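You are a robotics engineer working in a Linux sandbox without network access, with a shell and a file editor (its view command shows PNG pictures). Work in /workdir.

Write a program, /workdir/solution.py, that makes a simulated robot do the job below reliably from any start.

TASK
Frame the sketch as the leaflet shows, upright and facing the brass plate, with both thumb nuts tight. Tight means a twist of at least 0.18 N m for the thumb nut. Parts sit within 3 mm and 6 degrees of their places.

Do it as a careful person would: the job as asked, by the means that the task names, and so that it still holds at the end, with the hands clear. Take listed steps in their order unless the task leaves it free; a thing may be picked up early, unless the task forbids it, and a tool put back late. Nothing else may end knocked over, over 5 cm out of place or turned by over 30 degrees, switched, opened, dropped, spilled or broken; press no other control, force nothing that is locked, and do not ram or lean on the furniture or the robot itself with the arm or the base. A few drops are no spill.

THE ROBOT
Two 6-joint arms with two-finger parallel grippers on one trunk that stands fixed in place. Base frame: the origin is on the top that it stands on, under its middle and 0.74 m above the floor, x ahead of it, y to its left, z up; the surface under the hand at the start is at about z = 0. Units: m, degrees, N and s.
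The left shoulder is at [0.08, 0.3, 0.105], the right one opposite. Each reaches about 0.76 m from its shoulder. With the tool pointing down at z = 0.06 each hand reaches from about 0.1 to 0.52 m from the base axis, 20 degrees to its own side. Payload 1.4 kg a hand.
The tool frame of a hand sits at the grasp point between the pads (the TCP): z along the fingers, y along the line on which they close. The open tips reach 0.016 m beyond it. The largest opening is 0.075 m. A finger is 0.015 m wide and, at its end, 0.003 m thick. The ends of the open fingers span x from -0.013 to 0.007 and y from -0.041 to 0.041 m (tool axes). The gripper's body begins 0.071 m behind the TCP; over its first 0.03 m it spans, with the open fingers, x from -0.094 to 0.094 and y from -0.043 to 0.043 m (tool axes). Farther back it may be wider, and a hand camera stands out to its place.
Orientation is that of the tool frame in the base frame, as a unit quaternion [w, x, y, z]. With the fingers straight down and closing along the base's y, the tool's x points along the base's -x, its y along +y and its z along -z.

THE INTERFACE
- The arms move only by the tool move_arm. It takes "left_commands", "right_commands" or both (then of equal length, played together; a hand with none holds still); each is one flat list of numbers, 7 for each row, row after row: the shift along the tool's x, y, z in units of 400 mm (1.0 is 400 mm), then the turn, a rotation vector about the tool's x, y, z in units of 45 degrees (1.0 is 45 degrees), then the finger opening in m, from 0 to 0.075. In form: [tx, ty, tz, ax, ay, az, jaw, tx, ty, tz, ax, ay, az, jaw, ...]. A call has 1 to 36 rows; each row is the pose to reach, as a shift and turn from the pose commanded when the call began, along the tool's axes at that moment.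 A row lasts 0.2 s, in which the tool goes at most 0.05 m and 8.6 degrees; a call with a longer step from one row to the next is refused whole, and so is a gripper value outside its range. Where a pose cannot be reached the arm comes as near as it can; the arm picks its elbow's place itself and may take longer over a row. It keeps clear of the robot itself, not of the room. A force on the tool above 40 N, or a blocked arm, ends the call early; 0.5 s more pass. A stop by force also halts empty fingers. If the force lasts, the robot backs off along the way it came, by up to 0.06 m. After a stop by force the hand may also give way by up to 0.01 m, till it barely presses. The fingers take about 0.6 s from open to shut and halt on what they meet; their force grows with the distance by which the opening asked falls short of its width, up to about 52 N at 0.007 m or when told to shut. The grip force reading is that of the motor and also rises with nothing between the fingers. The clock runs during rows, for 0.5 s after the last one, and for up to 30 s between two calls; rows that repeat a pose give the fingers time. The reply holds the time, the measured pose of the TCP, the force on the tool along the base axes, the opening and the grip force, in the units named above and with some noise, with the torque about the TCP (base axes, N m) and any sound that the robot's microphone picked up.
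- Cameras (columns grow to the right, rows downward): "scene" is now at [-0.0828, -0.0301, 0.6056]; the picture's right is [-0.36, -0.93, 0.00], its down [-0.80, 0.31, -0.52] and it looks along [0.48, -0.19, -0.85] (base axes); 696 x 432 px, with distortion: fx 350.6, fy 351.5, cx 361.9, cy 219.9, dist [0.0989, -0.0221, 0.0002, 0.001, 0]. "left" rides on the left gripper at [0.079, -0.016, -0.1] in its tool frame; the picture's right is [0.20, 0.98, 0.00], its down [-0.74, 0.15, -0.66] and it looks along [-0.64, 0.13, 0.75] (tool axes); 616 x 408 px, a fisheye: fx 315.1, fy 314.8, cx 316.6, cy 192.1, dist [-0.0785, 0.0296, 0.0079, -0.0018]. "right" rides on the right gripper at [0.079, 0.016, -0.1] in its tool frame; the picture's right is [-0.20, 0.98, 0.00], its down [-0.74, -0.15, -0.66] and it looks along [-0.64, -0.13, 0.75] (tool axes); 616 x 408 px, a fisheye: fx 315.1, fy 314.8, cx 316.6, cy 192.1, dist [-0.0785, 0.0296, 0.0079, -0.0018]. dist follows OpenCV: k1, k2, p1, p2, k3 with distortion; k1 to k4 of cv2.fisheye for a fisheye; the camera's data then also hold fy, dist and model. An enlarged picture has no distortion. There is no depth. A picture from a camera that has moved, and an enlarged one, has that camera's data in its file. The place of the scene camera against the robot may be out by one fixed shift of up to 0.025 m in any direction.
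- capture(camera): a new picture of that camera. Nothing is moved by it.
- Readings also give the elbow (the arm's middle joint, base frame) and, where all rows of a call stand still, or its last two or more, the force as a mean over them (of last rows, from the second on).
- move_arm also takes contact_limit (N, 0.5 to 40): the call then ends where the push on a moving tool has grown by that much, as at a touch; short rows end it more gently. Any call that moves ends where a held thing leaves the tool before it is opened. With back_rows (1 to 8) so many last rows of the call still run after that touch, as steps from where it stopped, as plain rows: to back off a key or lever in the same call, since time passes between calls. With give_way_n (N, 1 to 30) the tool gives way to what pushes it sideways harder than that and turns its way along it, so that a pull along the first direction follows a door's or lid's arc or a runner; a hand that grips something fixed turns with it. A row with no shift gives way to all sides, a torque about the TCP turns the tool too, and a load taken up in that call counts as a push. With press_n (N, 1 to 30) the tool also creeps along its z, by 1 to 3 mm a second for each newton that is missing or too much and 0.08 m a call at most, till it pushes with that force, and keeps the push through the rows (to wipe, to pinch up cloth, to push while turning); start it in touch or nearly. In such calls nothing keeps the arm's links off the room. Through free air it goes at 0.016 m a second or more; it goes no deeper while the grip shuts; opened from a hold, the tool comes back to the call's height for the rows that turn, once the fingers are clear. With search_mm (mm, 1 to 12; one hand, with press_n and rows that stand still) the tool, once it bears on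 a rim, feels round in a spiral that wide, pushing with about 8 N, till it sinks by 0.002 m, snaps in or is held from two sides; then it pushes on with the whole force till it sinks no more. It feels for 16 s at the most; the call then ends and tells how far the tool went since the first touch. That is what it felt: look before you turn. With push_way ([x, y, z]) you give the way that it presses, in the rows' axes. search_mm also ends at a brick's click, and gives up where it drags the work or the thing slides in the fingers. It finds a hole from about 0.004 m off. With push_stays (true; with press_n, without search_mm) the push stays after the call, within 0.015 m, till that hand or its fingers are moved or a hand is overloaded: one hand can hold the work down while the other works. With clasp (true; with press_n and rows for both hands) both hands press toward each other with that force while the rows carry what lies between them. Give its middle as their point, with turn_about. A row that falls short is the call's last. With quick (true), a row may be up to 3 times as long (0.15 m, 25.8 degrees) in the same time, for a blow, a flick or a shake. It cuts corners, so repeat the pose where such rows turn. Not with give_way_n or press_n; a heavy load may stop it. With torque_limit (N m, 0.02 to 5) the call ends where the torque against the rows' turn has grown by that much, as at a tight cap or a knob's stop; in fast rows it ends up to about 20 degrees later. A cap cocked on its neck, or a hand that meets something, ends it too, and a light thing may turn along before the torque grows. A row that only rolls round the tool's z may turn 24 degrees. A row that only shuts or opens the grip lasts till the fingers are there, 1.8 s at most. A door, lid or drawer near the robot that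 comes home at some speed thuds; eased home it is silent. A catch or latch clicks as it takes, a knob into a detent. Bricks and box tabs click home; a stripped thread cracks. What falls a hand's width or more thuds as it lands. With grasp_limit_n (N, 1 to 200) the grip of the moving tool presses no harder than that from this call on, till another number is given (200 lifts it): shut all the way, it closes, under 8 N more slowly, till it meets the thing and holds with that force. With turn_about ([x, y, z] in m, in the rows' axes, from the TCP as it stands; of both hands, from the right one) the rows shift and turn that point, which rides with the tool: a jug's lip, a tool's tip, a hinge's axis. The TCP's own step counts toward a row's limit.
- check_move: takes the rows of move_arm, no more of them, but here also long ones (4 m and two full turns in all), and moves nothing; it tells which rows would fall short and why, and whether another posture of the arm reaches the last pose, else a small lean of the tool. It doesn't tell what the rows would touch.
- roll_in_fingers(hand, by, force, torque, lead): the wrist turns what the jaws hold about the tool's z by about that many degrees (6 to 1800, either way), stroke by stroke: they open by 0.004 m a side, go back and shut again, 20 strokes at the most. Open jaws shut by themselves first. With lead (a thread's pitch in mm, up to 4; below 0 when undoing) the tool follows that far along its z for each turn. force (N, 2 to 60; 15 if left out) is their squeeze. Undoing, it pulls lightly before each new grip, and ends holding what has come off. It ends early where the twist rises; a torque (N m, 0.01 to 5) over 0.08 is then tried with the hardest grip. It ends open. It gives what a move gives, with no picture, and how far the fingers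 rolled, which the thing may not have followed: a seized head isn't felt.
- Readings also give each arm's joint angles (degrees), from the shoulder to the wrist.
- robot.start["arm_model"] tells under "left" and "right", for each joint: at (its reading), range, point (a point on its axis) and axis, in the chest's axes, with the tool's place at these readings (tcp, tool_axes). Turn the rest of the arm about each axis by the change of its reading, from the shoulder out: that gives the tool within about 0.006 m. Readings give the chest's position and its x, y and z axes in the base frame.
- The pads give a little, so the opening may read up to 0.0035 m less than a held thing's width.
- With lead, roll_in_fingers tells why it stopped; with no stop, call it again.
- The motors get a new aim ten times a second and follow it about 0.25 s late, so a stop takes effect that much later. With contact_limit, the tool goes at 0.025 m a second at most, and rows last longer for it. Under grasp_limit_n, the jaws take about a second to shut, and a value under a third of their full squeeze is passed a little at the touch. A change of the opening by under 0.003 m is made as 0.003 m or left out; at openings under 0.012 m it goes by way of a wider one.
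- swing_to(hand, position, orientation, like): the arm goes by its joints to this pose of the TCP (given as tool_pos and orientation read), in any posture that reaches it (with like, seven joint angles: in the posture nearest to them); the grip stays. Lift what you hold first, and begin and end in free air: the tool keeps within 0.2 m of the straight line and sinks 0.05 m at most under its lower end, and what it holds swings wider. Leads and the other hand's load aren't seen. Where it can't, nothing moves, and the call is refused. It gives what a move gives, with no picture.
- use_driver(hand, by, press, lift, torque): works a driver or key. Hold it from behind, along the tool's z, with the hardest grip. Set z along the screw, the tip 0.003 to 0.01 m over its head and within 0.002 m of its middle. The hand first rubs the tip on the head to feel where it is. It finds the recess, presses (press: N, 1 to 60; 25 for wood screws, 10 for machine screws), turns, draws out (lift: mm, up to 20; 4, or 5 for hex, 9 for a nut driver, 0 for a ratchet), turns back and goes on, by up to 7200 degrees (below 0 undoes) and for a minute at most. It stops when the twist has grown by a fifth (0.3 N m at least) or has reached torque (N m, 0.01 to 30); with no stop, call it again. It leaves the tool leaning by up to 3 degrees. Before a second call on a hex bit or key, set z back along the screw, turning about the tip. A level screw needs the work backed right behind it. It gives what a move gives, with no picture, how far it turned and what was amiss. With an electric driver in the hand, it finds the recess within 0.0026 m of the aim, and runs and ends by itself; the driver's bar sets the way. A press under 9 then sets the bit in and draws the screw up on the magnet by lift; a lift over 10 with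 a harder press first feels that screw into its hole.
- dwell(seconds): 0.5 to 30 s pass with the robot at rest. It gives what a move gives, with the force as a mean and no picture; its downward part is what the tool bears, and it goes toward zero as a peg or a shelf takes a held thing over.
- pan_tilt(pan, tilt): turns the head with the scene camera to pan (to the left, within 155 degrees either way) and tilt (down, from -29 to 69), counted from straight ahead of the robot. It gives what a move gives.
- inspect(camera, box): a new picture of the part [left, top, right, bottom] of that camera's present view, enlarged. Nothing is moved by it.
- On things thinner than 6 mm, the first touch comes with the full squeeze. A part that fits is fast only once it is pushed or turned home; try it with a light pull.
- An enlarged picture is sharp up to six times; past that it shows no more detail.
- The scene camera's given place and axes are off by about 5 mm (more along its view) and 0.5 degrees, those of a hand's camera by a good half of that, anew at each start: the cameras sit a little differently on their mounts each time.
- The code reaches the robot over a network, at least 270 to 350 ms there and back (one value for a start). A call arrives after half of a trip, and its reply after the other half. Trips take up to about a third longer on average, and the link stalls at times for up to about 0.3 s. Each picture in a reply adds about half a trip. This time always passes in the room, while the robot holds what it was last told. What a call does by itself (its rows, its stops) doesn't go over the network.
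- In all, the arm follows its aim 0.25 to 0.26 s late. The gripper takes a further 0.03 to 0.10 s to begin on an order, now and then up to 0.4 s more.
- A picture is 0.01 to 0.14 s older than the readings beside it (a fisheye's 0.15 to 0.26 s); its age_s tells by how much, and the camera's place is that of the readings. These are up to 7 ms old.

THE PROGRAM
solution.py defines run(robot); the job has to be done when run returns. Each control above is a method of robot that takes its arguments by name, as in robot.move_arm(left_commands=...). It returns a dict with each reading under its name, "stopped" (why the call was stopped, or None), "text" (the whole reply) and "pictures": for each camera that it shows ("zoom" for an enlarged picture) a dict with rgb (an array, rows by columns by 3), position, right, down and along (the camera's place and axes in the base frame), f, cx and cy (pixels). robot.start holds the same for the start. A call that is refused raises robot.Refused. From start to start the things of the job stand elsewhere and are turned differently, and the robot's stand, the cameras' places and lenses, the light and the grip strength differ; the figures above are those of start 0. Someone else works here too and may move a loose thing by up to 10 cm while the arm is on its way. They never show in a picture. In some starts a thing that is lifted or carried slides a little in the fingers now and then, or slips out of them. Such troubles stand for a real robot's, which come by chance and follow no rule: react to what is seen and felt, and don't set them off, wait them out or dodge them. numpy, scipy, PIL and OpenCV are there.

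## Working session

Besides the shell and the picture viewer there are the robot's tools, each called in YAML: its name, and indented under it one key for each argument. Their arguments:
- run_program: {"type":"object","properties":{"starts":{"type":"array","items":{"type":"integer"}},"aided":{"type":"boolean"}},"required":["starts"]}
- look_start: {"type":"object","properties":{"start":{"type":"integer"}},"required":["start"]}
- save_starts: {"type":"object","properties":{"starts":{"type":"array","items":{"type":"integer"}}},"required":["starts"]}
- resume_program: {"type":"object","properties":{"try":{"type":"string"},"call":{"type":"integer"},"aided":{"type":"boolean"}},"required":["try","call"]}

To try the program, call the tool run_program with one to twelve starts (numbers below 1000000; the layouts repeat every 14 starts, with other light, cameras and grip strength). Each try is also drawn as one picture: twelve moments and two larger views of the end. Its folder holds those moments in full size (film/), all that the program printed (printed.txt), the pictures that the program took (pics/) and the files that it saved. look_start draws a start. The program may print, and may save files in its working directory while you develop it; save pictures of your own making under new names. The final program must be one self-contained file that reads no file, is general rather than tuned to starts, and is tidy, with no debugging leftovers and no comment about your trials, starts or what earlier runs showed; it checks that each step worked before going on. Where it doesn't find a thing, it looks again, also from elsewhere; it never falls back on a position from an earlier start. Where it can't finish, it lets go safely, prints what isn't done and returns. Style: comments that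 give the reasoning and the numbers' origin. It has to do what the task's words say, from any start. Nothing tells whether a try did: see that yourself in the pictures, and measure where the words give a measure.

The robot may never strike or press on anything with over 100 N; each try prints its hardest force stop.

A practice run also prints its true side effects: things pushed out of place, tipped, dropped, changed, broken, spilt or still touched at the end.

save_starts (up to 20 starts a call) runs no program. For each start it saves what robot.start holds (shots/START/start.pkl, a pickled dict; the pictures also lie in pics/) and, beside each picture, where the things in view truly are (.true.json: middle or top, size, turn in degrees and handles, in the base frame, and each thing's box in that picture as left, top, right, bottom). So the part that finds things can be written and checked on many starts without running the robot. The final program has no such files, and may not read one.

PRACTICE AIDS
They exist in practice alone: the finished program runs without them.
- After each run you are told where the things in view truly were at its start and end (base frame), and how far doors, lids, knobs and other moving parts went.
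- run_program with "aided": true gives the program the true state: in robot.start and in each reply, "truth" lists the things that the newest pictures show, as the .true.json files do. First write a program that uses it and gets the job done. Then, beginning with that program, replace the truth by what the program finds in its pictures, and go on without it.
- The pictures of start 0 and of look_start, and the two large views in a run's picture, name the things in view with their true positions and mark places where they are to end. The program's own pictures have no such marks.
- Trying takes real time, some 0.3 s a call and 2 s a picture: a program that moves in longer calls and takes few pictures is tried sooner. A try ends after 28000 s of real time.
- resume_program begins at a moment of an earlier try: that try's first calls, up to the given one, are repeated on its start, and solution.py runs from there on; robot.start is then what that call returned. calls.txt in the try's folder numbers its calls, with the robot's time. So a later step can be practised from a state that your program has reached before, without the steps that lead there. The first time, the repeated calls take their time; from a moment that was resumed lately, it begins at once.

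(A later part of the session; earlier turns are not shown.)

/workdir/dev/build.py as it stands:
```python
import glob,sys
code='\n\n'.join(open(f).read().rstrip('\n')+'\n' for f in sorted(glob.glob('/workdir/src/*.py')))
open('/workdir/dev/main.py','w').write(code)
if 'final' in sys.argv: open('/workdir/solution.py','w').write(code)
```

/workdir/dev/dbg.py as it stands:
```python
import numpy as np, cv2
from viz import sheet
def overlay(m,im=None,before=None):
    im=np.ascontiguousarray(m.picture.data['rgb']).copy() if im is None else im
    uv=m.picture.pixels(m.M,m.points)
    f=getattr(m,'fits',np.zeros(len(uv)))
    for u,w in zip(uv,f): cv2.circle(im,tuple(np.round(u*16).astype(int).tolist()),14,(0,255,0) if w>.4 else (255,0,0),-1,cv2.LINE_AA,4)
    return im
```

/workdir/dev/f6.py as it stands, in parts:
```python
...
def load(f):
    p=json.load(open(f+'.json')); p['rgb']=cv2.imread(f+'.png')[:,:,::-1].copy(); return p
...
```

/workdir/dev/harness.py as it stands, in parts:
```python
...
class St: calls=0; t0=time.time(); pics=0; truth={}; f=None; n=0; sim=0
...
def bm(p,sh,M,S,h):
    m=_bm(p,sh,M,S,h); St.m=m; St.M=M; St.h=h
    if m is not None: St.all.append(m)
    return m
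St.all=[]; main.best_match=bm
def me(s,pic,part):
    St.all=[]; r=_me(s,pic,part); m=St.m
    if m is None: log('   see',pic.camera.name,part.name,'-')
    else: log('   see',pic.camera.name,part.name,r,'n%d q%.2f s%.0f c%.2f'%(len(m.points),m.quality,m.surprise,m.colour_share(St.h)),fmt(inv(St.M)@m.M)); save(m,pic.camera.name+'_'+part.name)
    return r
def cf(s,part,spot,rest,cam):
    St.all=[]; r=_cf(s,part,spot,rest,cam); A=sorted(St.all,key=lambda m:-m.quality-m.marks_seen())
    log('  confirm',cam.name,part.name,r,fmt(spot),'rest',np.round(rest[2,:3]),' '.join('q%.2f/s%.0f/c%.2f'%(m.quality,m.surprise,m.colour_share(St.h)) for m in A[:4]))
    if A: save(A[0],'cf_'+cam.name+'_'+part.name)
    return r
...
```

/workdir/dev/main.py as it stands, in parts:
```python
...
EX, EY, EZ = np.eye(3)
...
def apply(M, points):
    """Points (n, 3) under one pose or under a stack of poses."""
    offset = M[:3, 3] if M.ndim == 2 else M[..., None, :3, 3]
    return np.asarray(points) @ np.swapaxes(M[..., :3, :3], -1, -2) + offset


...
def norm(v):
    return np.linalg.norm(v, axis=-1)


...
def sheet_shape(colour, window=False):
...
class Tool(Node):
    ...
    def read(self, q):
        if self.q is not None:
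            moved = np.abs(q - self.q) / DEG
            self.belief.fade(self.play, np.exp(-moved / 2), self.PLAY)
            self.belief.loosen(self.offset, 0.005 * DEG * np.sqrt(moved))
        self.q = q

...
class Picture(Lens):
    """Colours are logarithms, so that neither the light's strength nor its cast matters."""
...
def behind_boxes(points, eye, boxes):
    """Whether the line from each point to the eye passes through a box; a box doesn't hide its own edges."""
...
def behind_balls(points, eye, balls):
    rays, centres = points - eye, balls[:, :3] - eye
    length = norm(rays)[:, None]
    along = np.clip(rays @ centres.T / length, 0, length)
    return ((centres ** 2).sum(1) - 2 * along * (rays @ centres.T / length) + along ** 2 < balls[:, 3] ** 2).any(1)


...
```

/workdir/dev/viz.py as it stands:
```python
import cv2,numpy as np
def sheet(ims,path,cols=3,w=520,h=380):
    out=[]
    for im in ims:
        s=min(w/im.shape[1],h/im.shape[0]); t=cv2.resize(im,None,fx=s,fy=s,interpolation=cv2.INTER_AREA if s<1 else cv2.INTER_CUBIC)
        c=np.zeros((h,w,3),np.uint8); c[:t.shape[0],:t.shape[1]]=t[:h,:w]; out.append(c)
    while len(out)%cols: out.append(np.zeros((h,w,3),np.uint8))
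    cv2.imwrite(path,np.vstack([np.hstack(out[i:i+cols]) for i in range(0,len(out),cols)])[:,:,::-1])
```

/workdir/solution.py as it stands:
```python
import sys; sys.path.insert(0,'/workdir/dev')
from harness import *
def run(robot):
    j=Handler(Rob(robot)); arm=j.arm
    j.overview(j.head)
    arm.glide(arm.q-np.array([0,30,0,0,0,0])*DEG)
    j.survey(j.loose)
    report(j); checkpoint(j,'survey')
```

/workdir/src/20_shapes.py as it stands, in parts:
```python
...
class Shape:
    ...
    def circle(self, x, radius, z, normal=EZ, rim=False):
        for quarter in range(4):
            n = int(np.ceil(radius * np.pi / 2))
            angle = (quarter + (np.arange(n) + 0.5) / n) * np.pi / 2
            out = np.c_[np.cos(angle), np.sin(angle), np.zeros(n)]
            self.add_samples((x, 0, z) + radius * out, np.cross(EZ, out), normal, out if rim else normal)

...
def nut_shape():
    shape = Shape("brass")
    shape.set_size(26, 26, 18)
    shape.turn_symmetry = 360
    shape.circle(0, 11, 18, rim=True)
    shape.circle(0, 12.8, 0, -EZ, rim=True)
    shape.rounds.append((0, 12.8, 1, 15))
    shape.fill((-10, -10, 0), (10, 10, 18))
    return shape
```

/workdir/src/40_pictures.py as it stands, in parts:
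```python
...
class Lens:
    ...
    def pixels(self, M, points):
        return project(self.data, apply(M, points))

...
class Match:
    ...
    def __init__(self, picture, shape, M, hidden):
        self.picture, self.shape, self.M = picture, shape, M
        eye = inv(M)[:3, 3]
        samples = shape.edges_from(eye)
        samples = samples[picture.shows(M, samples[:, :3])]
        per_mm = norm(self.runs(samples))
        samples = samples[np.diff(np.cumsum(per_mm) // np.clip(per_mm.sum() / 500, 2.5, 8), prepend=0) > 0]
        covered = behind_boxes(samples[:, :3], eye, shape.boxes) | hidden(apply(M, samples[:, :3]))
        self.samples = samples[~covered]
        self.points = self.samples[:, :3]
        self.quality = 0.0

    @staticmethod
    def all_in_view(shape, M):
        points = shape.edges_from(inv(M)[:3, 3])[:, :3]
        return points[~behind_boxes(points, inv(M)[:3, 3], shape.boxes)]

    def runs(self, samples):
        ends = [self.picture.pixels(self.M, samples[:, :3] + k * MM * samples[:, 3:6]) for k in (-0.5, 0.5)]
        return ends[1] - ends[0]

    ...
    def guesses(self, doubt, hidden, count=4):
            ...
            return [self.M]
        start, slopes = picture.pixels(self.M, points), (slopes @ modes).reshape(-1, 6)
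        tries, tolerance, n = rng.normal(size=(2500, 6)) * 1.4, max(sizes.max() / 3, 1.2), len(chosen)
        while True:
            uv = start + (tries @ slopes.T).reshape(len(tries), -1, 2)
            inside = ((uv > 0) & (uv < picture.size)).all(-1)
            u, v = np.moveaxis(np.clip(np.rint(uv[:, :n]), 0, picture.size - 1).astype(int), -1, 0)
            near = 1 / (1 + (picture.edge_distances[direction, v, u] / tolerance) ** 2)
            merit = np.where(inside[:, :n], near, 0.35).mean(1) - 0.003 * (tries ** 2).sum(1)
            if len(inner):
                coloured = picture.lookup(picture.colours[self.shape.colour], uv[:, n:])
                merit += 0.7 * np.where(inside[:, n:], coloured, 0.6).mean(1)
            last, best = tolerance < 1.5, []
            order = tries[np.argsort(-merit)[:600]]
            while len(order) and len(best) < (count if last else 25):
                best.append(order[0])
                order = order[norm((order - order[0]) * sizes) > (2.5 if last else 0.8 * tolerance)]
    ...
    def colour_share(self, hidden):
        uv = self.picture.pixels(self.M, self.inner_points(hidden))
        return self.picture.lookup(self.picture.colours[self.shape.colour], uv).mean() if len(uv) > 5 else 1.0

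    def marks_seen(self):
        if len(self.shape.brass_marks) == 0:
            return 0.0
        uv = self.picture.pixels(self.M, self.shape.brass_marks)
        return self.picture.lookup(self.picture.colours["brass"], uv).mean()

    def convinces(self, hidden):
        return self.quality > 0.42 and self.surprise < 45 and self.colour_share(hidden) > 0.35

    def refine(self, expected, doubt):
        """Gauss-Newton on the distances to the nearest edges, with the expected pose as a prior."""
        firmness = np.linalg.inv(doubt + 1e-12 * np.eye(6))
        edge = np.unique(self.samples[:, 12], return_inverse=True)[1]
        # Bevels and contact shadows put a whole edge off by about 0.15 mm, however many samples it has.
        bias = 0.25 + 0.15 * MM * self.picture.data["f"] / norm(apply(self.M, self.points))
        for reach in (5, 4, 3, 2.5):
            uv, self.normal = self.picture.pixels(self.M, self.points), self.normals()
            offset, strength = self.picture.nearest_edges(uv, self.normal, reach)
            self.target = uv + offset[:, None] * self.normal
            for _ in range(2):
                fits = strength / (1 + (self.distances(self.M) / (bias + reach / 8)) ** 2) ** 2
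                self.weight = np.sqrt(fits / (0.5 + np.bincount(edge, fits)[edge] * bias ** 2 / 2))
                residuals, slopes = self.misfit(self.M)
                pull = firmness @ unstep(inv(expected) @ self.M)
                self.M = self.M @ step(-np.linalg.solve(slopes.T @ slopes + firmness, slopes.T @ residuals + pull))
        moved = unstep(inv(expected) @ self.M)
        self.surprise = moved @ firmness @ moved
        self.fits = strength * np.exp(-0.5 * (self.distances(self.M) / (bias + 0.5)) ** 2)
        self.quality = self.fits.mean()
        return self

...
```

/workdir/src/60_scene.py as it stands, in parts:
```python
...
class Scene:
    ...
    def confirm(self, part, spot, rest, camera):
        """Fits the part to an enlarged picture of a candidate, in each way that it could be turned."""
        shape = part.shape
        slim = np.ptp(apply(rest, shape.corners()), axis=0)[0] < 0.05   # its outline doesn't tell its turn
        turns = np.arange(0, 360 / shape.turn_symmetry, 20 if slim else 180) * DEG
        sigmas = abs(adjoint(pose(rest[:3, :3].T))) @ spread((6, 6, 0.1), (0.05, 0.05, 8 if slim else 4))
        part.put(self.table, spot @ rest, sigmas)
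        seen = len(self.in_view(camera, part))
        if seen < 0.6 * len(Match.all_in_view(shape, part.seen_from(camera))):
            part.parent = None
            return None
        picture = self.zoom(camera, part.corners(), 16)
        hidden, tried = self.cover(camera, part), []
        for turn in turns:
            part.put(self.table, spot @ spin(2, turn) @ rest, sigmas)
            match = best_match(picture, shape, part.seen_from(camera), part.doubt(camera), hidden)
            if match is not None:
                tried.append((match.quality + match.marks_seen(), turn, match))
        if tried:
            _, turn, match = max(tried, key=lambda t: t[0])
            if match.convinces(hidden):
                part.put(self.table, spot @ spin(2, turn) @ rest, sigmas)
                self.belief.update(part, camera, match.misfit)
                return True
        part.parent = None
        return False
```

View /tmp/a.png

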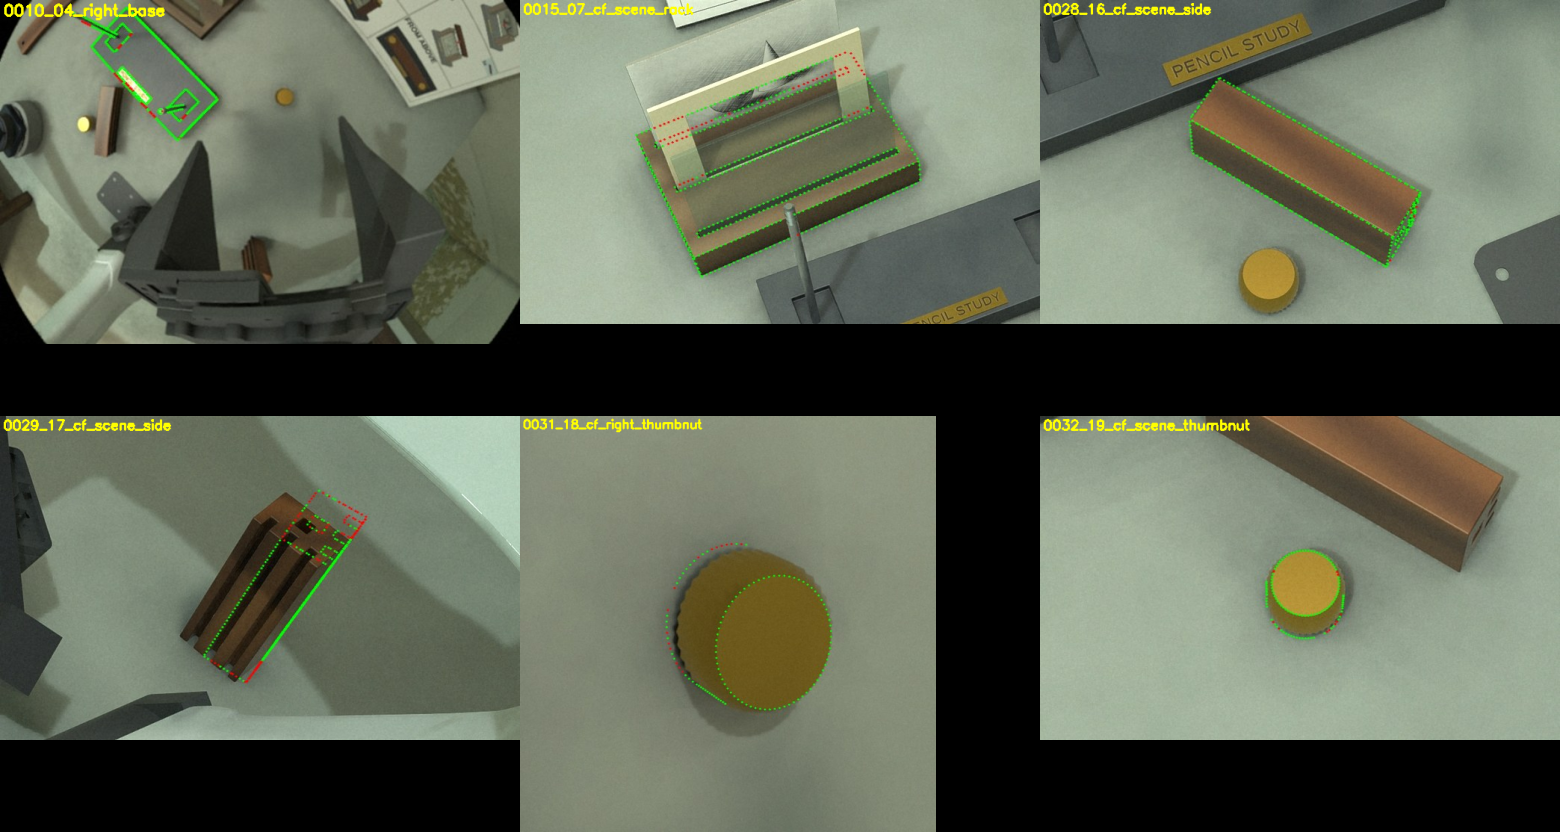

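```bash
cd /workdir; ls runs/012_start0/pics | head -8; python - <<'EOF'
s=open('src/40_pictures.py').read()
s=s.replace('''        self.points = self.samples[:, :3]
        self.quality = 0.0
''','''        self.points = self.samples[:, :3]
        # Edges that fall nearly on one line in the picture share one vote.
        uv, normals = picture.pixels(M, self.points), self.normals()
        apart = uv[:, None] - uv
        across = abs(np.einsum("ijk,ik->ij", apart, normals))
        along = np.maximum(1 - norm(apart) / 10, 0) * (across < 2.5) * (abs(normals @ normals.T) > 0.9)
        self.votes = (along * (self.samples[:, 12, None] == self.samples[:, 12])).sum(1) / np.maximum(along.sum(1), 1e-9)
''')
s=s.replace('''        samples = samples[np.diff(np.cumsum(per_mm) // np.clip(per_mm.sum() / 500, 2.5, 8), prepend=0) > 0]
''','''        spacing = np.clip(per_mm.sum() / 400, 2.5, 8)
        samples = samples[np.diff(np.cumsum(per_mm) // spacing, prepend=0) > 0]
''')
s=s.replace('''        # Edges that fall nearly''','''        self.lengths = np.maximum(norm(self.runs(self.samples)), spacing)
        # Edges that fall nearly''')
s=s.replace('''            merit = np.where(inside[:, :n], near, 0.35).mean(1) - 0.003 * (tries ** 2).sum(1)''','''            merit = np.average(np.where(inside[:, :n], near, 0.35), 1, self.votes[chosen]) - 0.003 * (tries ** 2).sum(1)''')
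s=s.replace('''                fits = strength / (1 +''','''                fits = self.votes ** 2 * strength / (1 +''')
s=s.replace('''        self.quality = self.fits.mean()
''','''        self.quality = np.average(self.fits, weights=self.votes)
        self.explained = ((self.fits - 0.4) * self.votes * self.lengths).sum()   # pixels of edge found, less those missed
''')
s=s.replace('''        return self.quality > 0.42 and self.surprise < 45 and self.colour_share(hidden) > 0.35
''','''        return self.quality + 0.5 * min(self.colour_share(hidden), 0.4) > 0.65 and self.surprise < 45
''')
open('src/40_pictures.py','w').write(s)
s=open('src/60_scene.py').read()
s=s.replace("tried.append((match.quality + match.marks_seen(), turn, match))","tried.append((match.explained * (1 + match.marks_seen()), turn, match))")
open('src/60_scene.py','w').write(s)
s=open('src/20_shapes.py').read()
s=s.replace('''    shape.circle(0, 12.8, 0, -EZ, rim=True)
    shape.rounds.append((0, 12.8, 1, 15))
''','''    shape.circle(0, 12.7, 2, -EZ, rim=True)
    shape.rounds.append((0, 12.7, 2, 16))
''')
open('src/20_shapes.py','w').write(s)
s=open('dev/harness.py').read()
s=s.replace("key=lambda m:-m.quality-m.marks_seen()","key=lambda m:-m.explained*(1+m.marks_seen())").replace("'q%.2f/s%.0f/c%.2f'%(m.quality,","'e%.0f/q%.2f/s%.0f/c%.2f'%(m.explained,m.quality,")
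open('dev/harness.py','w').write(s)
EOF
cat >> dev/dbg.py <<'EOF'
import json,glob
def loadpic(run,call):
    f=sorted(glob.glob('/workdir/runs/%s*/pics/%03d_*.png'%(run,call)))[-1]
    d=json.load(open(f[:-4]+'.json')); d['rgb']=cv2.imread(f)[:,:,::-1].copy(); return d
EOF
python dev/build.py; cat runs/012_start0/pics/$(ls runs/012_start0/pics | grep zoom.json | head -1); ls runs/012_start0/pics | tail -9
```

```text
000_left.json
000_left.png
000_right.json
000_right.png
000_scene.json
000_scene.png
001_scene.json
001_scene.png
{"position": [-0.0828, -0.0301, 0.6056], "right": [-0.3634, -0.9316, 0.0], "down": [-0.7962, 0.3106, -0.5192], "along": [0.4837, -0.1887, -0.8547], "f": 1143.4, "cx": 380.0, "cy": 226.3, "age_s": 0.026}033_zoom.png
034_zoom.json
034_zoom.png
035_zoom.json
035_zoom.png
038_zoom.json
038_zoom.png
039_zoom.json
039_zoom.png
```

```bash
cd /workdir; python - <<'EOF'
s=open('dev/harness.py').read()
s=s.replace('''    if m is not None: St.all.append(m)
''','''    if m is not None: St.all.append(m)
    with open('cases.pkl','ab') as f: pickle.dump(dict(call=St.calls,lens={k:v for k,v in p.data.items() if k!='rgb'},colour=p.camera.table_colour,name=St.name,M=M,S=S,cells=[c.cell_contents for c in h.__closure__]),f)
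''').replace("    St.all=[]; r=","    St.all=[]; St.name=part.name; r=")
open('dev/harness.py','w').write(s)
EOF
cat >> dev/dbg.py <<'EOF'
import pickle,main,types
SH={'base':main.base_shape,'rack':main.rack_shape,'top rail':main.rail_shape,'side':main.side_shape,'thumb nut':main.nut_shape,'sketch':lambda:main.sheet_shape(None),'pane':lambda:main.sheet_shape(None),'mount':lambda:main.sheet_shape(None,True)}
def cases(run,calls=None,name=None):
    r=sorted(glob.glob('/workdir/runs/%s*'%run))[-1]; idx={}; P={}
    for f in glob.glob(r+'/pics/*.json'):
        if 'true' in f: continue
        d=json.load(open(f)); idx[(d['f'],d['cx'],d['cy'],d.get('age_s'),tuple(d['position']))]=f[:-5]+'.png'
    f=open(r+'/cases.pkl','rb')
    while True:
        try: c=pickle.load(f)
        except EOFError: return
        if calls is not None and c['call'] not in calls or name and c['name']!=name: continue
        d=c['lens']; k=(d['f'],d['cx'],d['cy'],d.get('age_s'),tuple(d['position']))
        if k not in P: P={k:main.Picture(dict(d,rgb=cv2.imread(idx[k])[:,:,::-1].copy()),types.SimpleNamespace(table_colour=c['colour']))}
        def hidden(points,balls=c['cells'][0],others=c['cells'][1]):
            cov=main.behind_balls(points,np.zeros(3),balls)
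            for M,b in others: cov|=main.behind_boxes(main.apply(M,points),M[:3,3],b)
            return cov
        yield c['call'],c['name'],P[k],SH[c['name']](),c['M'],c['S'],hidden
EOF
sed -i 's/^    j.survey(j.loose)/    j.survey(j.loose)/' solution.py
```

```text
(no output)
```

run_program:
  starts: [0,5,9,13]
  aided: true

```text
start 0: the program ran to its end; ended at 39 s after 24 calls; force stops 0; side effects: none; picture: runs/013_start0/film.png
truly, at the start (base frame, m): frame base middle [0.248, -0.14, 0.073], turned -89.0 degrees; frame side middle [0.163, -0.452, 0.051], turned -73.0 degrees; frame side middle [0.151, -0.144, 0.018], turned 126.0 degrees; ball and cone sketch middle [0.419, -0.072, 0.053], turned -84.0 degrees; window mount middle [0.379, -0.076, 0.053], turned -84.0 degrees; acrylic pane middle [0.34, -0.08, 0.053], turned -84.0 degrees; top rail middle [0.186, 0.103, 0.007], turned -9.0 degrees; thumb nut middle [0.113, -0.113, 0.009], turned -145.0 degrees; thumb nut middle [0.361, -0.305, 0.009], turned 15.0 degrees; manikin chest middle [0.351, 0.31, 0.05], turned -90.0 degrees; manikin forearm middle [0.281, 0.277, 0.052], turned -90.0 degrees; manikin forearm middle [0.281, 0.347, 0.052], turned -90.0 degrees; manikin thigh middle [0.351, 0.425, 0.05], turned -90.0 degrees; peg board middle [0.283, 0.35, 0.021], turned -90.0 degrees; manikin shin middle [0.288, 0.425, 0.05], turned -90.0 degrees; manikin upper arm middle [0.213, 0.313, 0.033], turned -90.0 degrees
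truly, at the end (base frame, m): frame base middle [0.248, -0.14, 0.073], turned -89.0 degrees; frame side middle [0.163, -0.452, 0.051], turned -73.0 degrees; frame side middle [0.151, -0.144, 0.018], turned 126.0 degrees; ball and cone sketch middle [0.419, -0.072, 0.053], turned -84.0 degrees; window mount middle [0.379, -0.076, 0.053], turned -84.0 degrees; acrylic pane middle [0.34, -0.08, 0.053], turned -84.0 degrees; top rail middle [0.186, 0.103, 0.007], turned -9.0 degrees; thumb nut middle [0.113, -0.113, 0.009], turned -145.0 degrees; thumb nut middle [0.361, -0.305, 0.009], turned 15.0 degrees; manikin chest middle [0.351, 0.31, 0.05], turned -90.0 degrees; manikin forearm middle [0.281, 0.277, 0.052], turned -90.0 degrees; manikin forearm middle [0.281, 0.347, 0.052], turned -90.0 degrees; manikin thigh middle [0.351, 0.425, 0.05], turned -90.0 degrees; peg board middle [0.283, 0.35, 0.021], turned -90.0 degrees; manikin shin middle [0.288, 0.425, 0.05], turned -90.0 degrees; manikin upper arm middle [0.213, 0.313, 0.033], turned -90.0 degrees

start 5: the program ran to its end; ended at 39 s after 21 calls; force stops 0; side effects: none; picture: runs/013_start5/film.png
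truly, at the start (base frame, m): frame base middle [0.241, -0.283, 0.073], turned 177.0 degrees; frame side middle [0.33, -0.489, 0.051], turned 134.0 degrees; frame side middle [0.216, -0.111, 0.051], turned 35.0 degrees; ball and cone sketch middle [0.383, -0.116, 0.053], turned -81.0 degrees; window mount middle [0.343, -0.122, 0.053], turned -81.0 degrees; acrylic pane middle [0.304, -0.129, 0.053], turned -81.0 degrees; top rail middle [0.26, 0.055, 0.007], turned 3.0 degrees; thumb nut middle [0.421, -0.37, 0.009], turned 178.0 degrees; manikin chest middle [0.351, 0.31, 0.05], turned -90.0 degrees; manikin forearm middle [0.281, 0.277, 0.052], turned -90.0 degrees; manikin forearm middle [0.281, 0.347, 0.052], turned -90.0 degrees; manikin thigh middle [0.351, 0.425, 0.05], turned -90.0 degrees; peg board middle [0.283, 0.35, 0.021], turned -90.0 degrees; manikin shin middle [0.288, 0.425, 0.05], turned -90.0 degrees; manikin upper arm middle [0.213, 0.313, 0.033], turned -90.0 degrees; sheet rack middle [0.341, -0.122, 0.012], turned -81.0 degrees
truly, at the end (base frame, m): frame base middle [0.241, -0.283, 0.073], turned 177.0 degrees; frame side middle [0.33, -0.489, 0.051], turned 134.0 degrees; frame side middle [0.216, -0.111, 0.051], turned 35.0 degrees; ball and cone sketch middle [0.383, -0.116, 0.053], turned -81.0 degrees; window mount middle [0.343, -0.122, 0.053], turned -81.0 degrees; acrylic pane middle [0.304, -0.129, 0.053], turned -81.0 degrees; top rail middle [0.26, 0.055, 0.007], turned 3.0 degrees; thumb nut middle [0.121, -0.386, 0.009], turned 59.0 degrees; thumb nut middle [0.421, -0.37, 0.009], turned 178.0 degrees; manikin chest middle [0.351, 0.31, 0.05], turned -90.0 degrees; manikin forearm middle [0.281, 0.277, 0.052], turned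 -90.0 degrees; manikin forearm middle [0.281, 0.347, 0.052], turned -90.0 degrees; manikin thigh middle [0.351, 0.425, 0.05], turned -90.0 degrees; peg board middle [0.283, 0.35, 0.021], turned -90.0 degrees; manikin shin middle [0.288, 0.425, 0.05], turned -90.0 degrees; manikin upper arm middle [0.213, 0.313, 0.033], turned -90.0 degrees

start 9: the program ran to its end; ended at 46 s after 23 calls; force stops 0; side effects: none; picture: runs/013_start9/film.png
truly, at the start (base frame, m): frame base middle [0.098, -0.477, 0.073], turned -154.0 degrees; frame side middle [0.227, -0.316, 0.051], turned -16.0 degrees; frame side middle [0.405, -0.376, 0.051], turned 152.0 degrees; ball and cone sketch middle [0.431, -0.246, 0.053], turned -84.0 degrees; window mount middle [0.391, -0.25, 0.053], turned -84.0 degrees; acrylic pane middle [0.352, -0.254, 0.053], turned -84.0 degrees; top rail middle [0.263, -0.06, 0.007], turned 52.0 degrees; thumb nut middle [0.285, -0.249, 0.009], turned 156.0 degrees; thumb nut middle [0.284, -0.392, 0.009], turned 85.0 degrees; manikin thigh middle [0.351, 0.325, 0.05], turned -90.0 degrees; manikin chest middle [0.351, 0.21, 0.05], turned -90.0 degrees; sheet rack middle [0.389, -0.25, 0.012], turned -84.0 degrees; manikin shin middle [0.288, 0.325, 0.05], turned -90.0 degrees; manikin forearm middle [0.281, 0.247, 0.052], turned -90.0 degrees; peg board middle [0.283, 0.25, 0.021], turned -90.0 degrees; manikin forearm middle [0.281, 0.177, 0.052], turned -90.0 degrees
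truly, at the end (base frame, m): frame base middle [0.098, -0.477, 0.073], turned -154.0 degrees; frame side middle [0.227, -0.316, 0.051], turned -16.0 degrees; frame side middle [0.405, -0.376, 0.051], turned 152.0 degrees; ball and cone sketch middle [0.431, -0.246, 0.053], turned -84.0 degrees; window mount middle [0.391, -0.25, 0.053], turned -84.0 degrees; acrylic pane middle [0.352, -0.254, 0.053], turned -84.0 degrees; top rail middle [0.263, -0.06, 0.007], turned 52.0 degrees; thumb nut middle [0.285, -0.249, 0.009], turned 156.0 degrees; thumb nut middle [0.284, -0.392, 0.009], turned 85.0 degrees; manikin thigh middle [0.351, 0.325, 0.05], turned -90.0 degrees; manikin chest middle [0.351, 0.21, 0.05], turned -90.0 degrees; manikin shin middle [0.288, 0.325, 0.05], turned -90.0 degrees; manikin forearm middle [0.281, 0.247, 0.052], turned -90.0 degrees; peg board middle [0.283, 0.25, 0.021], turned -90.0 degrees; manikin forearm middle [0.281, 0.177, 0.052], turned -90.0 degrees; manikin upper arm middle [0.213, 0.213, 0.033], turned -90.0 degrees

start 13: the program ran to its end; ended at 42 s after 25 calls; force stops 0; side effects: none; picture: runs/013_start13/film.png
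truly, at the start (base frame, m): frame base middle [0.19, -0.1, 0.073], turned -99.0 degrees; frame side middle [0.329, -0.316, 0.051], turned -21.0 degrees; frame side middle [0.389, -0.367, 0.051], turned -34.0 degrees; ball and cone sketch middle [0.384, -0.115, 0.053], turned -73.0 degrees; window mount middle [0.346, -0.126, 0.053], turned -73.0 degrees; acrylic pane middle [0.308, -0.138, 0.053], turned -73.0 degrees; top rail middle [0.247, 0.132, 0.007], turned 163.0 degrees; thumb nut middle [0.1, -0.073, 0.009], turned 51.0 degrees; thumb nut middle [0.281, -0.276, 0.009], turned 174.0 degrees; manikin chest middle [0.301, 0.36, 0.05], turned -90.0 degrees; framing leaflet middle [0.552, -0.213, 0.133], turned -88.0 degrees; manikin forearm middle [0.231, 0.327, 0.052], turned -90.0 degrees; manikin forearm middle [0.231, 0.397, 0.052], turned -90.0 degrees; sheet rack middle [0.344, -0.127, 0.012], turned -73.0 degrees; manikin thigh middle [0.301, 0.475, 0.05], turned -90.0 degrees; peg board middle [0.233, 0.4, 0.021], turned -90.0 degrees
truly, at the end (base frame, m): frame base middle [0.19, -0.1, 0.073], turned -99.0 degrees; frame side middle [0.329, -0.316, 0.051], turned -21.0 degrees; frame side middle [0.389, -0.367, 0.051], turned -34.0 degrees; ball and cone sketch middle [0.384, -0.115, 0.053], turned -73.0 degrees; window mount middle [0.346, -0.126, 0.053], turned -73.0 degrees; acrylic pane middle [0.308, -0.138, 0.053], turned -73.0 degrees; top rail middle [0.247, 0.132, 0.007], turned 163.0 degrees; thumb nut middle [0.1, -0.073, 0.009], turned 51.0 degrees; thumb nut middle [0.281, -0.276, 0.009], turned 174.0 degrees; manikin chest middle [0.301, 0.36, 0.05], turned -90.0 degrees; manikin forearm middle [0.231, 0.327, 0.052], turned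 -90.0 degrees; manikin forearm middle [0.231, 0.397, 0.052], turned -90.0 degrees; manikin thigh middle [0.301, 0.475, 0.05], turned -90.0 degrees; peg board middle [0.233, 0.4, 0.021], turned -90.0 degrees; framing leaflet middle [0.552, -0.213, 0.133], turned -88.0 degrees; manikin shin middle [0.238, 0.475, 0.05], turned -90.0 degrees
```

```bash
cd /workdir; for d in $(ls -d runs/* | tail -4); do echo $d; grep -v ' see \| cal \|sketch\|mount\|pane\|CHECK' $d/log.txt | cut -c1-170; done
```

```text
runs/013_start0
[5 4s]   confirm scene base True [ 244. -140.    0.] [ 0.  0. 96.] rest [0. 0. 1.] e524/q0.69/s3/c0.93 e456/q0.64/s3/c0.89
[15 12s]   confirm scene rack True [372. -76.   0.] [ 0.  0. 96.] rest [0. 0. 1.] e1226/q0.79/s2/c0.26
[17 14s]   confirm scene top rail True [180. 104.   0.] [  0.   0. 174.] rest [0. 0. 1.] e671/q0.93/s1/c1.00
[18 16s]   confirm scene side True [ 148. -144.    0.] [ 0.  0. 36.] rest [-0.  1.  0.] e590/q0.85/s1/c0.99 e425/q0.54/s1/c1.00
[18 17s]   confirm scene side None [ 164. -452.    0.] [ 0.  0. 90.] rest [0. 0. 1.] 
[18 17s]   confirm scene side None [ 144. -460.    0.] [ 0.  0. 24.] rest [-0.  1.  0.] 
[20 20s]   confirm right side False [ 144. -460.    0.] [ 0.  0. 24.] rest [-0.  1.  0.] e-139/q0.32/s11/c0.52 e-648/q0.25/s17/c0.49
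[20 20s]   confirm scene side None [ 144. -460.    0.] [ 0.  0. 30.] rest [-1.  0.  0.] 
[22 22s]   confirm right side False [ 144. -460.    0.] [ 0.  0. 30.] rest [-1.  0.  0.] e-507/q0.29/s16/c0.48 e-589/q0.27/s12/c0.52
[23 24s]   confirm scene thumb nut True [ 360. -304.    0.] [ 0.  0. 45.] rest [0. 0. 1.] e177/q0.92/s0/c0.98
[24 25s]   confirm scene thumb nut True [ 112. -116.    0.] [ 0.  0. 45.] rest [0. 0. 1.] e188/q0.84/s1/c1.00
[24 25s]    at base [ 246.8 -139.5    8.9] yaw -88.5 up [-0. -0.  1.]
[24 25s]    at rack [374.3 -74.7  12. ] yaw -83.4 up [-0.  0.  1.]
[24 25s]    at top rail [180.6 102.5   7. ] yaw 172.2 up [0. 0. 1.]
[24 25s]    at side [ 148.1 -145.2   18. ] yaw 126.3 up [-0.  1.  0.]
[24 25s]    MISSING side
[24 25s]    at thumb nut [ 360. -303.    9.] yaw 42.2 up [0. 0. 1.]
[24 25s]    at thumb nut [ 110.1 -113.8    9. ] yaw 50.3 up [0. 0. 1.]
runs/013_start13
[5 4s]   confirm scene base True [ 192. -108.    0.] [ 0.  0. 84.] rest [0. 0. 1.] e1266/q0.88/s2/c0.95 e1016/q0.80/s2/c0.89
[5 4s]   confirm scene rack None [ 424. -360.    0.] [  0.   0. 144.] rest [0. 0. 1.] 
[15 12s]   confirm scene rack False [ 460. -388.    0.] [ 0.  0. 24.] rest [0. 0. 1.] e-461/q0.24/s1/c0.50
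[17 14s]   confirm scene rack False [ 460. -388.    0.] [ 0.  0. 24.] rest [0. 0. 1.] e-496/q0.22/s2/c0.54
[19 16s]   confirm right rack False [ 460. -388.    0.] [ 0.  0. 24.] rest [0. 0. 1.] e-954/q0.17/s5/c0.44
[20 16s]   confirm scene rack True [ 340. -136.    0.] [  0.   0. 108.] rest [0. 0. 1.] e914/q0.71/s7/c0.38
[21 18s]   confirm scene top rail True [248. 124.   0.] [  0.   0. 162.] rest [0. 0. 1.] e595/q0.88/s3/c1.00
[22 23s]   confirm scene side True [ 328. -324.    0.] [0. 0. 0.] rest [0. 0. 1.] e791/q0.78/s5/c1.00 e645/q0.71/s7/c1.00 e405/q0.60/s3/c0.98 e387/q0.58/s1/c1.00
[23 29s]   confirm scene side True [ 392. -380.    0.] [ 0.  0. 45.] rest [0. 0. 1.] e333/q0.67/s2/c1.00 e234/q0.78/s0/c1.00 e233/q0.77/s8/c1.00 e228/q0.57/s1/c1.00
[24 30s]   confirm scene thumb nut True [ 280. -284.    0.] [ 0.  0. 45.] rest [0. 0. 1.] e144/q0.91/s1/c0.98
[25 31s]   confirm scene thumb nut True [104. -80.   0.] [ 0.  0. 45.] rest [0. 0. 1.] e120/q0.73/s1/c1.00
[25 31s]    at base [ 191.8 -108.3    8.9] yaw -99.4 up [ 0. -0.  1.]
[25 31s]    at rack [ 344.7 -136.2   12. ] yaw -73.6 up [-0. -0.  1.]
[25 31s]    at top rail [250.3 123.7   7. ] yaw 162.8 up [ 0. -0.  1.]
[25 31s]    at side [ 328.3 -325.    51. ] yaw -21.5 up [ 0. -0.  1.]
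[25 31s]    at side [ 387.1 -376.2   51. ] yaw -34.0 up [ 0. -0.  1.]
[25 31s]    at thumb nut [ 280.6 -284.6    9. ] yaw 39.3 up [-0.  0.  1.]
[25 31s]    at thumb nut [101.7 -80.5   9. ] yaw 49.2 up [ 0. -0.  1.]
runs/013_start5
[5 4s]   confirm scene base True [ 208. -288.    0.] [0. 0. 0.] rest [0. 0. 1.] e493/q0.78/s6/c0.86 e270/q0.61/s3/c0.74
[15 12s]   confirm scene rack True [ 312. -128.    0.] [  0.   0. 102.] rest [0. 0. 1.] e1027/q0.75/s2/c0.30
[17 14s]   confirm scene top rail True [236.  52.   0.] [0. 0. 6.] rest [0. 0. 1.] e374/q0.70/s1/c1.00
[18 19s]   confirm scene side True [ 196. -116.    0.] [0. 0. 0.] rest [0. 0. 1.] e729/q0.77/s7/c1.00 e725/q0.77/s3/c1.00 e707/q0.76/s13/c1.00 e380/q0.72/s1/c0.98
[18 21s]   confirm scene side None [ 304. -496.    0.] [ 0.  0. 90.] rest [0. 0. 1.] 
[20 27s]   confirm right side True [ 304. -496.    0.] [ 0.  0. 90.] rest [0. 0. 1.] e1094/q0.88/s2/c1.00 e1069/q0.88/s6/c1.00 e567/q0.56/s1/c0.99 e496/q0.54/s5/c0.99
[21 28s]   confirm scene thumb nut True [ 396. -376.    0.] [ 0.  0. 45.] rest [0. 0. 1.] e120/q0.86/s0/c0.98
[21 29s]    at base [ 216.  -287.5    8.9] yaw 176.4 up [-0. -0.  1.]
[21 29s]    at rack [ 316.7 -126.9   12. ] yaw -81.0 up [-0. -0.  1.]
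[21 29s]    at top rail [236.8  51.4   7. ] yaw 2.8 up [-0.  0.  1.]
[21 29s]    at side [ 192.  -114.6   51. ] yaw 34.9 up [0. 0. 1.]
[21 29s]    at side [ 307.1 -496.2   51. ] yaw 134.0 up [-0. -0.  1.]
[21 29s]    at thumb nut [ 393.7 -375.2    9. ] yaw 45.6 up [0. 0. 1.]
[21 29s]    MISSING thumb nut
runs/013_start9
[4 3s]   confirm scene base None [  60. -548.    0.] [  0.   0. 120.] rest [0. 0. 1.] 
[13 10s]   confirm scene base None [  92. -476.    0.] [ 0.  0. 24.] rest [0. 0. 1.] 
[14 10s]   confirm scene rack True [ 376. -248.    0.] [ 0.  0. 90.] rest [0. 0. 1.] e1098/q0.78/s5/c0.44
[15 12s]   confirm scene base None [  84. -484.    0.] [ 0.  0. 24.] rest [0. 0. 1.] 
[17 14s]   confirm right base True [  84. -484.    0.] [ 0.  0. 24.] rest [0. 0. 1.] e831/q0.82/s10/c0.11 e588/q0.69/s10/c0.08
[18 15s]   confirm scene top rail True [248. -56.   0.] [ 0.  0. 54.] rest [0. 0. 1.] e1006/q0.90/s1/c1.00
[18 16s]   confirm scene side None [ 212. -316.    0.] [0. 0. 0.] rest [0. 0. 1.] 
[18 16s]   confirm scene side None [ 392. -376.    0.] [ 0.  0. 45.] rest [0. 0. 1.] 
[20 23s]   confirm right side True [ 392. -376.    0.] [ 0.  0. 45.] rest [0. 0. 1.] e1141/q0.90/s10/c1.00 e1125/q0.91/s11/c1.00 e702/q0.58/s10/c1.00 e462/q0.52/s7/c1.00
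[21 29s]   confirm scene side True [ 212. -316.    0.] [0. 0. 0.] rest [0. 0. 1.] e947/q0.85/s5/c1.00 e945/q0.85/s1/c1.00 e441/q0.78/s5/c0.99 e439/q0.79/s1/c0.99
[22 31s]   confirm scene thumb nut True [ 268. -392.    0.] [ 0.  0. 45.] rest [0. 0. 1.] e119/q0.83/s0/c1.00
[23 31s]   confirm scene thumb nut True [ 268. -252.    0.] [ 0.  0. 45.] rest [0. 0. 1.] e151/q0.84/s0/c0.98
[23 31s]    at base [  92.  -480.3    8.9] yaw -153.9 up [ 0. -0.  1.]
[23 31s]    at rack [ 373.8 -249.8   12. ] yaw -84.5 up [0. 0. 1.]
[23 31s]    at top rail [247.5 -59.7   7. ] yaw 52.3 up [0. 0. 1.]
[23 31s]    at side [ 392.2 -375.3   51. ] yaw 152.6 up [ 0. -0.  1.]
[23 31s]    at side [ 211.5 -316.4   51. ] yaw -16.3 up [ 0. -0.  1.]
[23 31s]    at thumb nut [ 267.9 -392.2    9. ] yaw 41.8 up [-0.  0.  1.]
[23 31s]    at thumb nut [ 269.8 -249.2    9. ] yaw 43.4 up [-0.  0.  1.]
```

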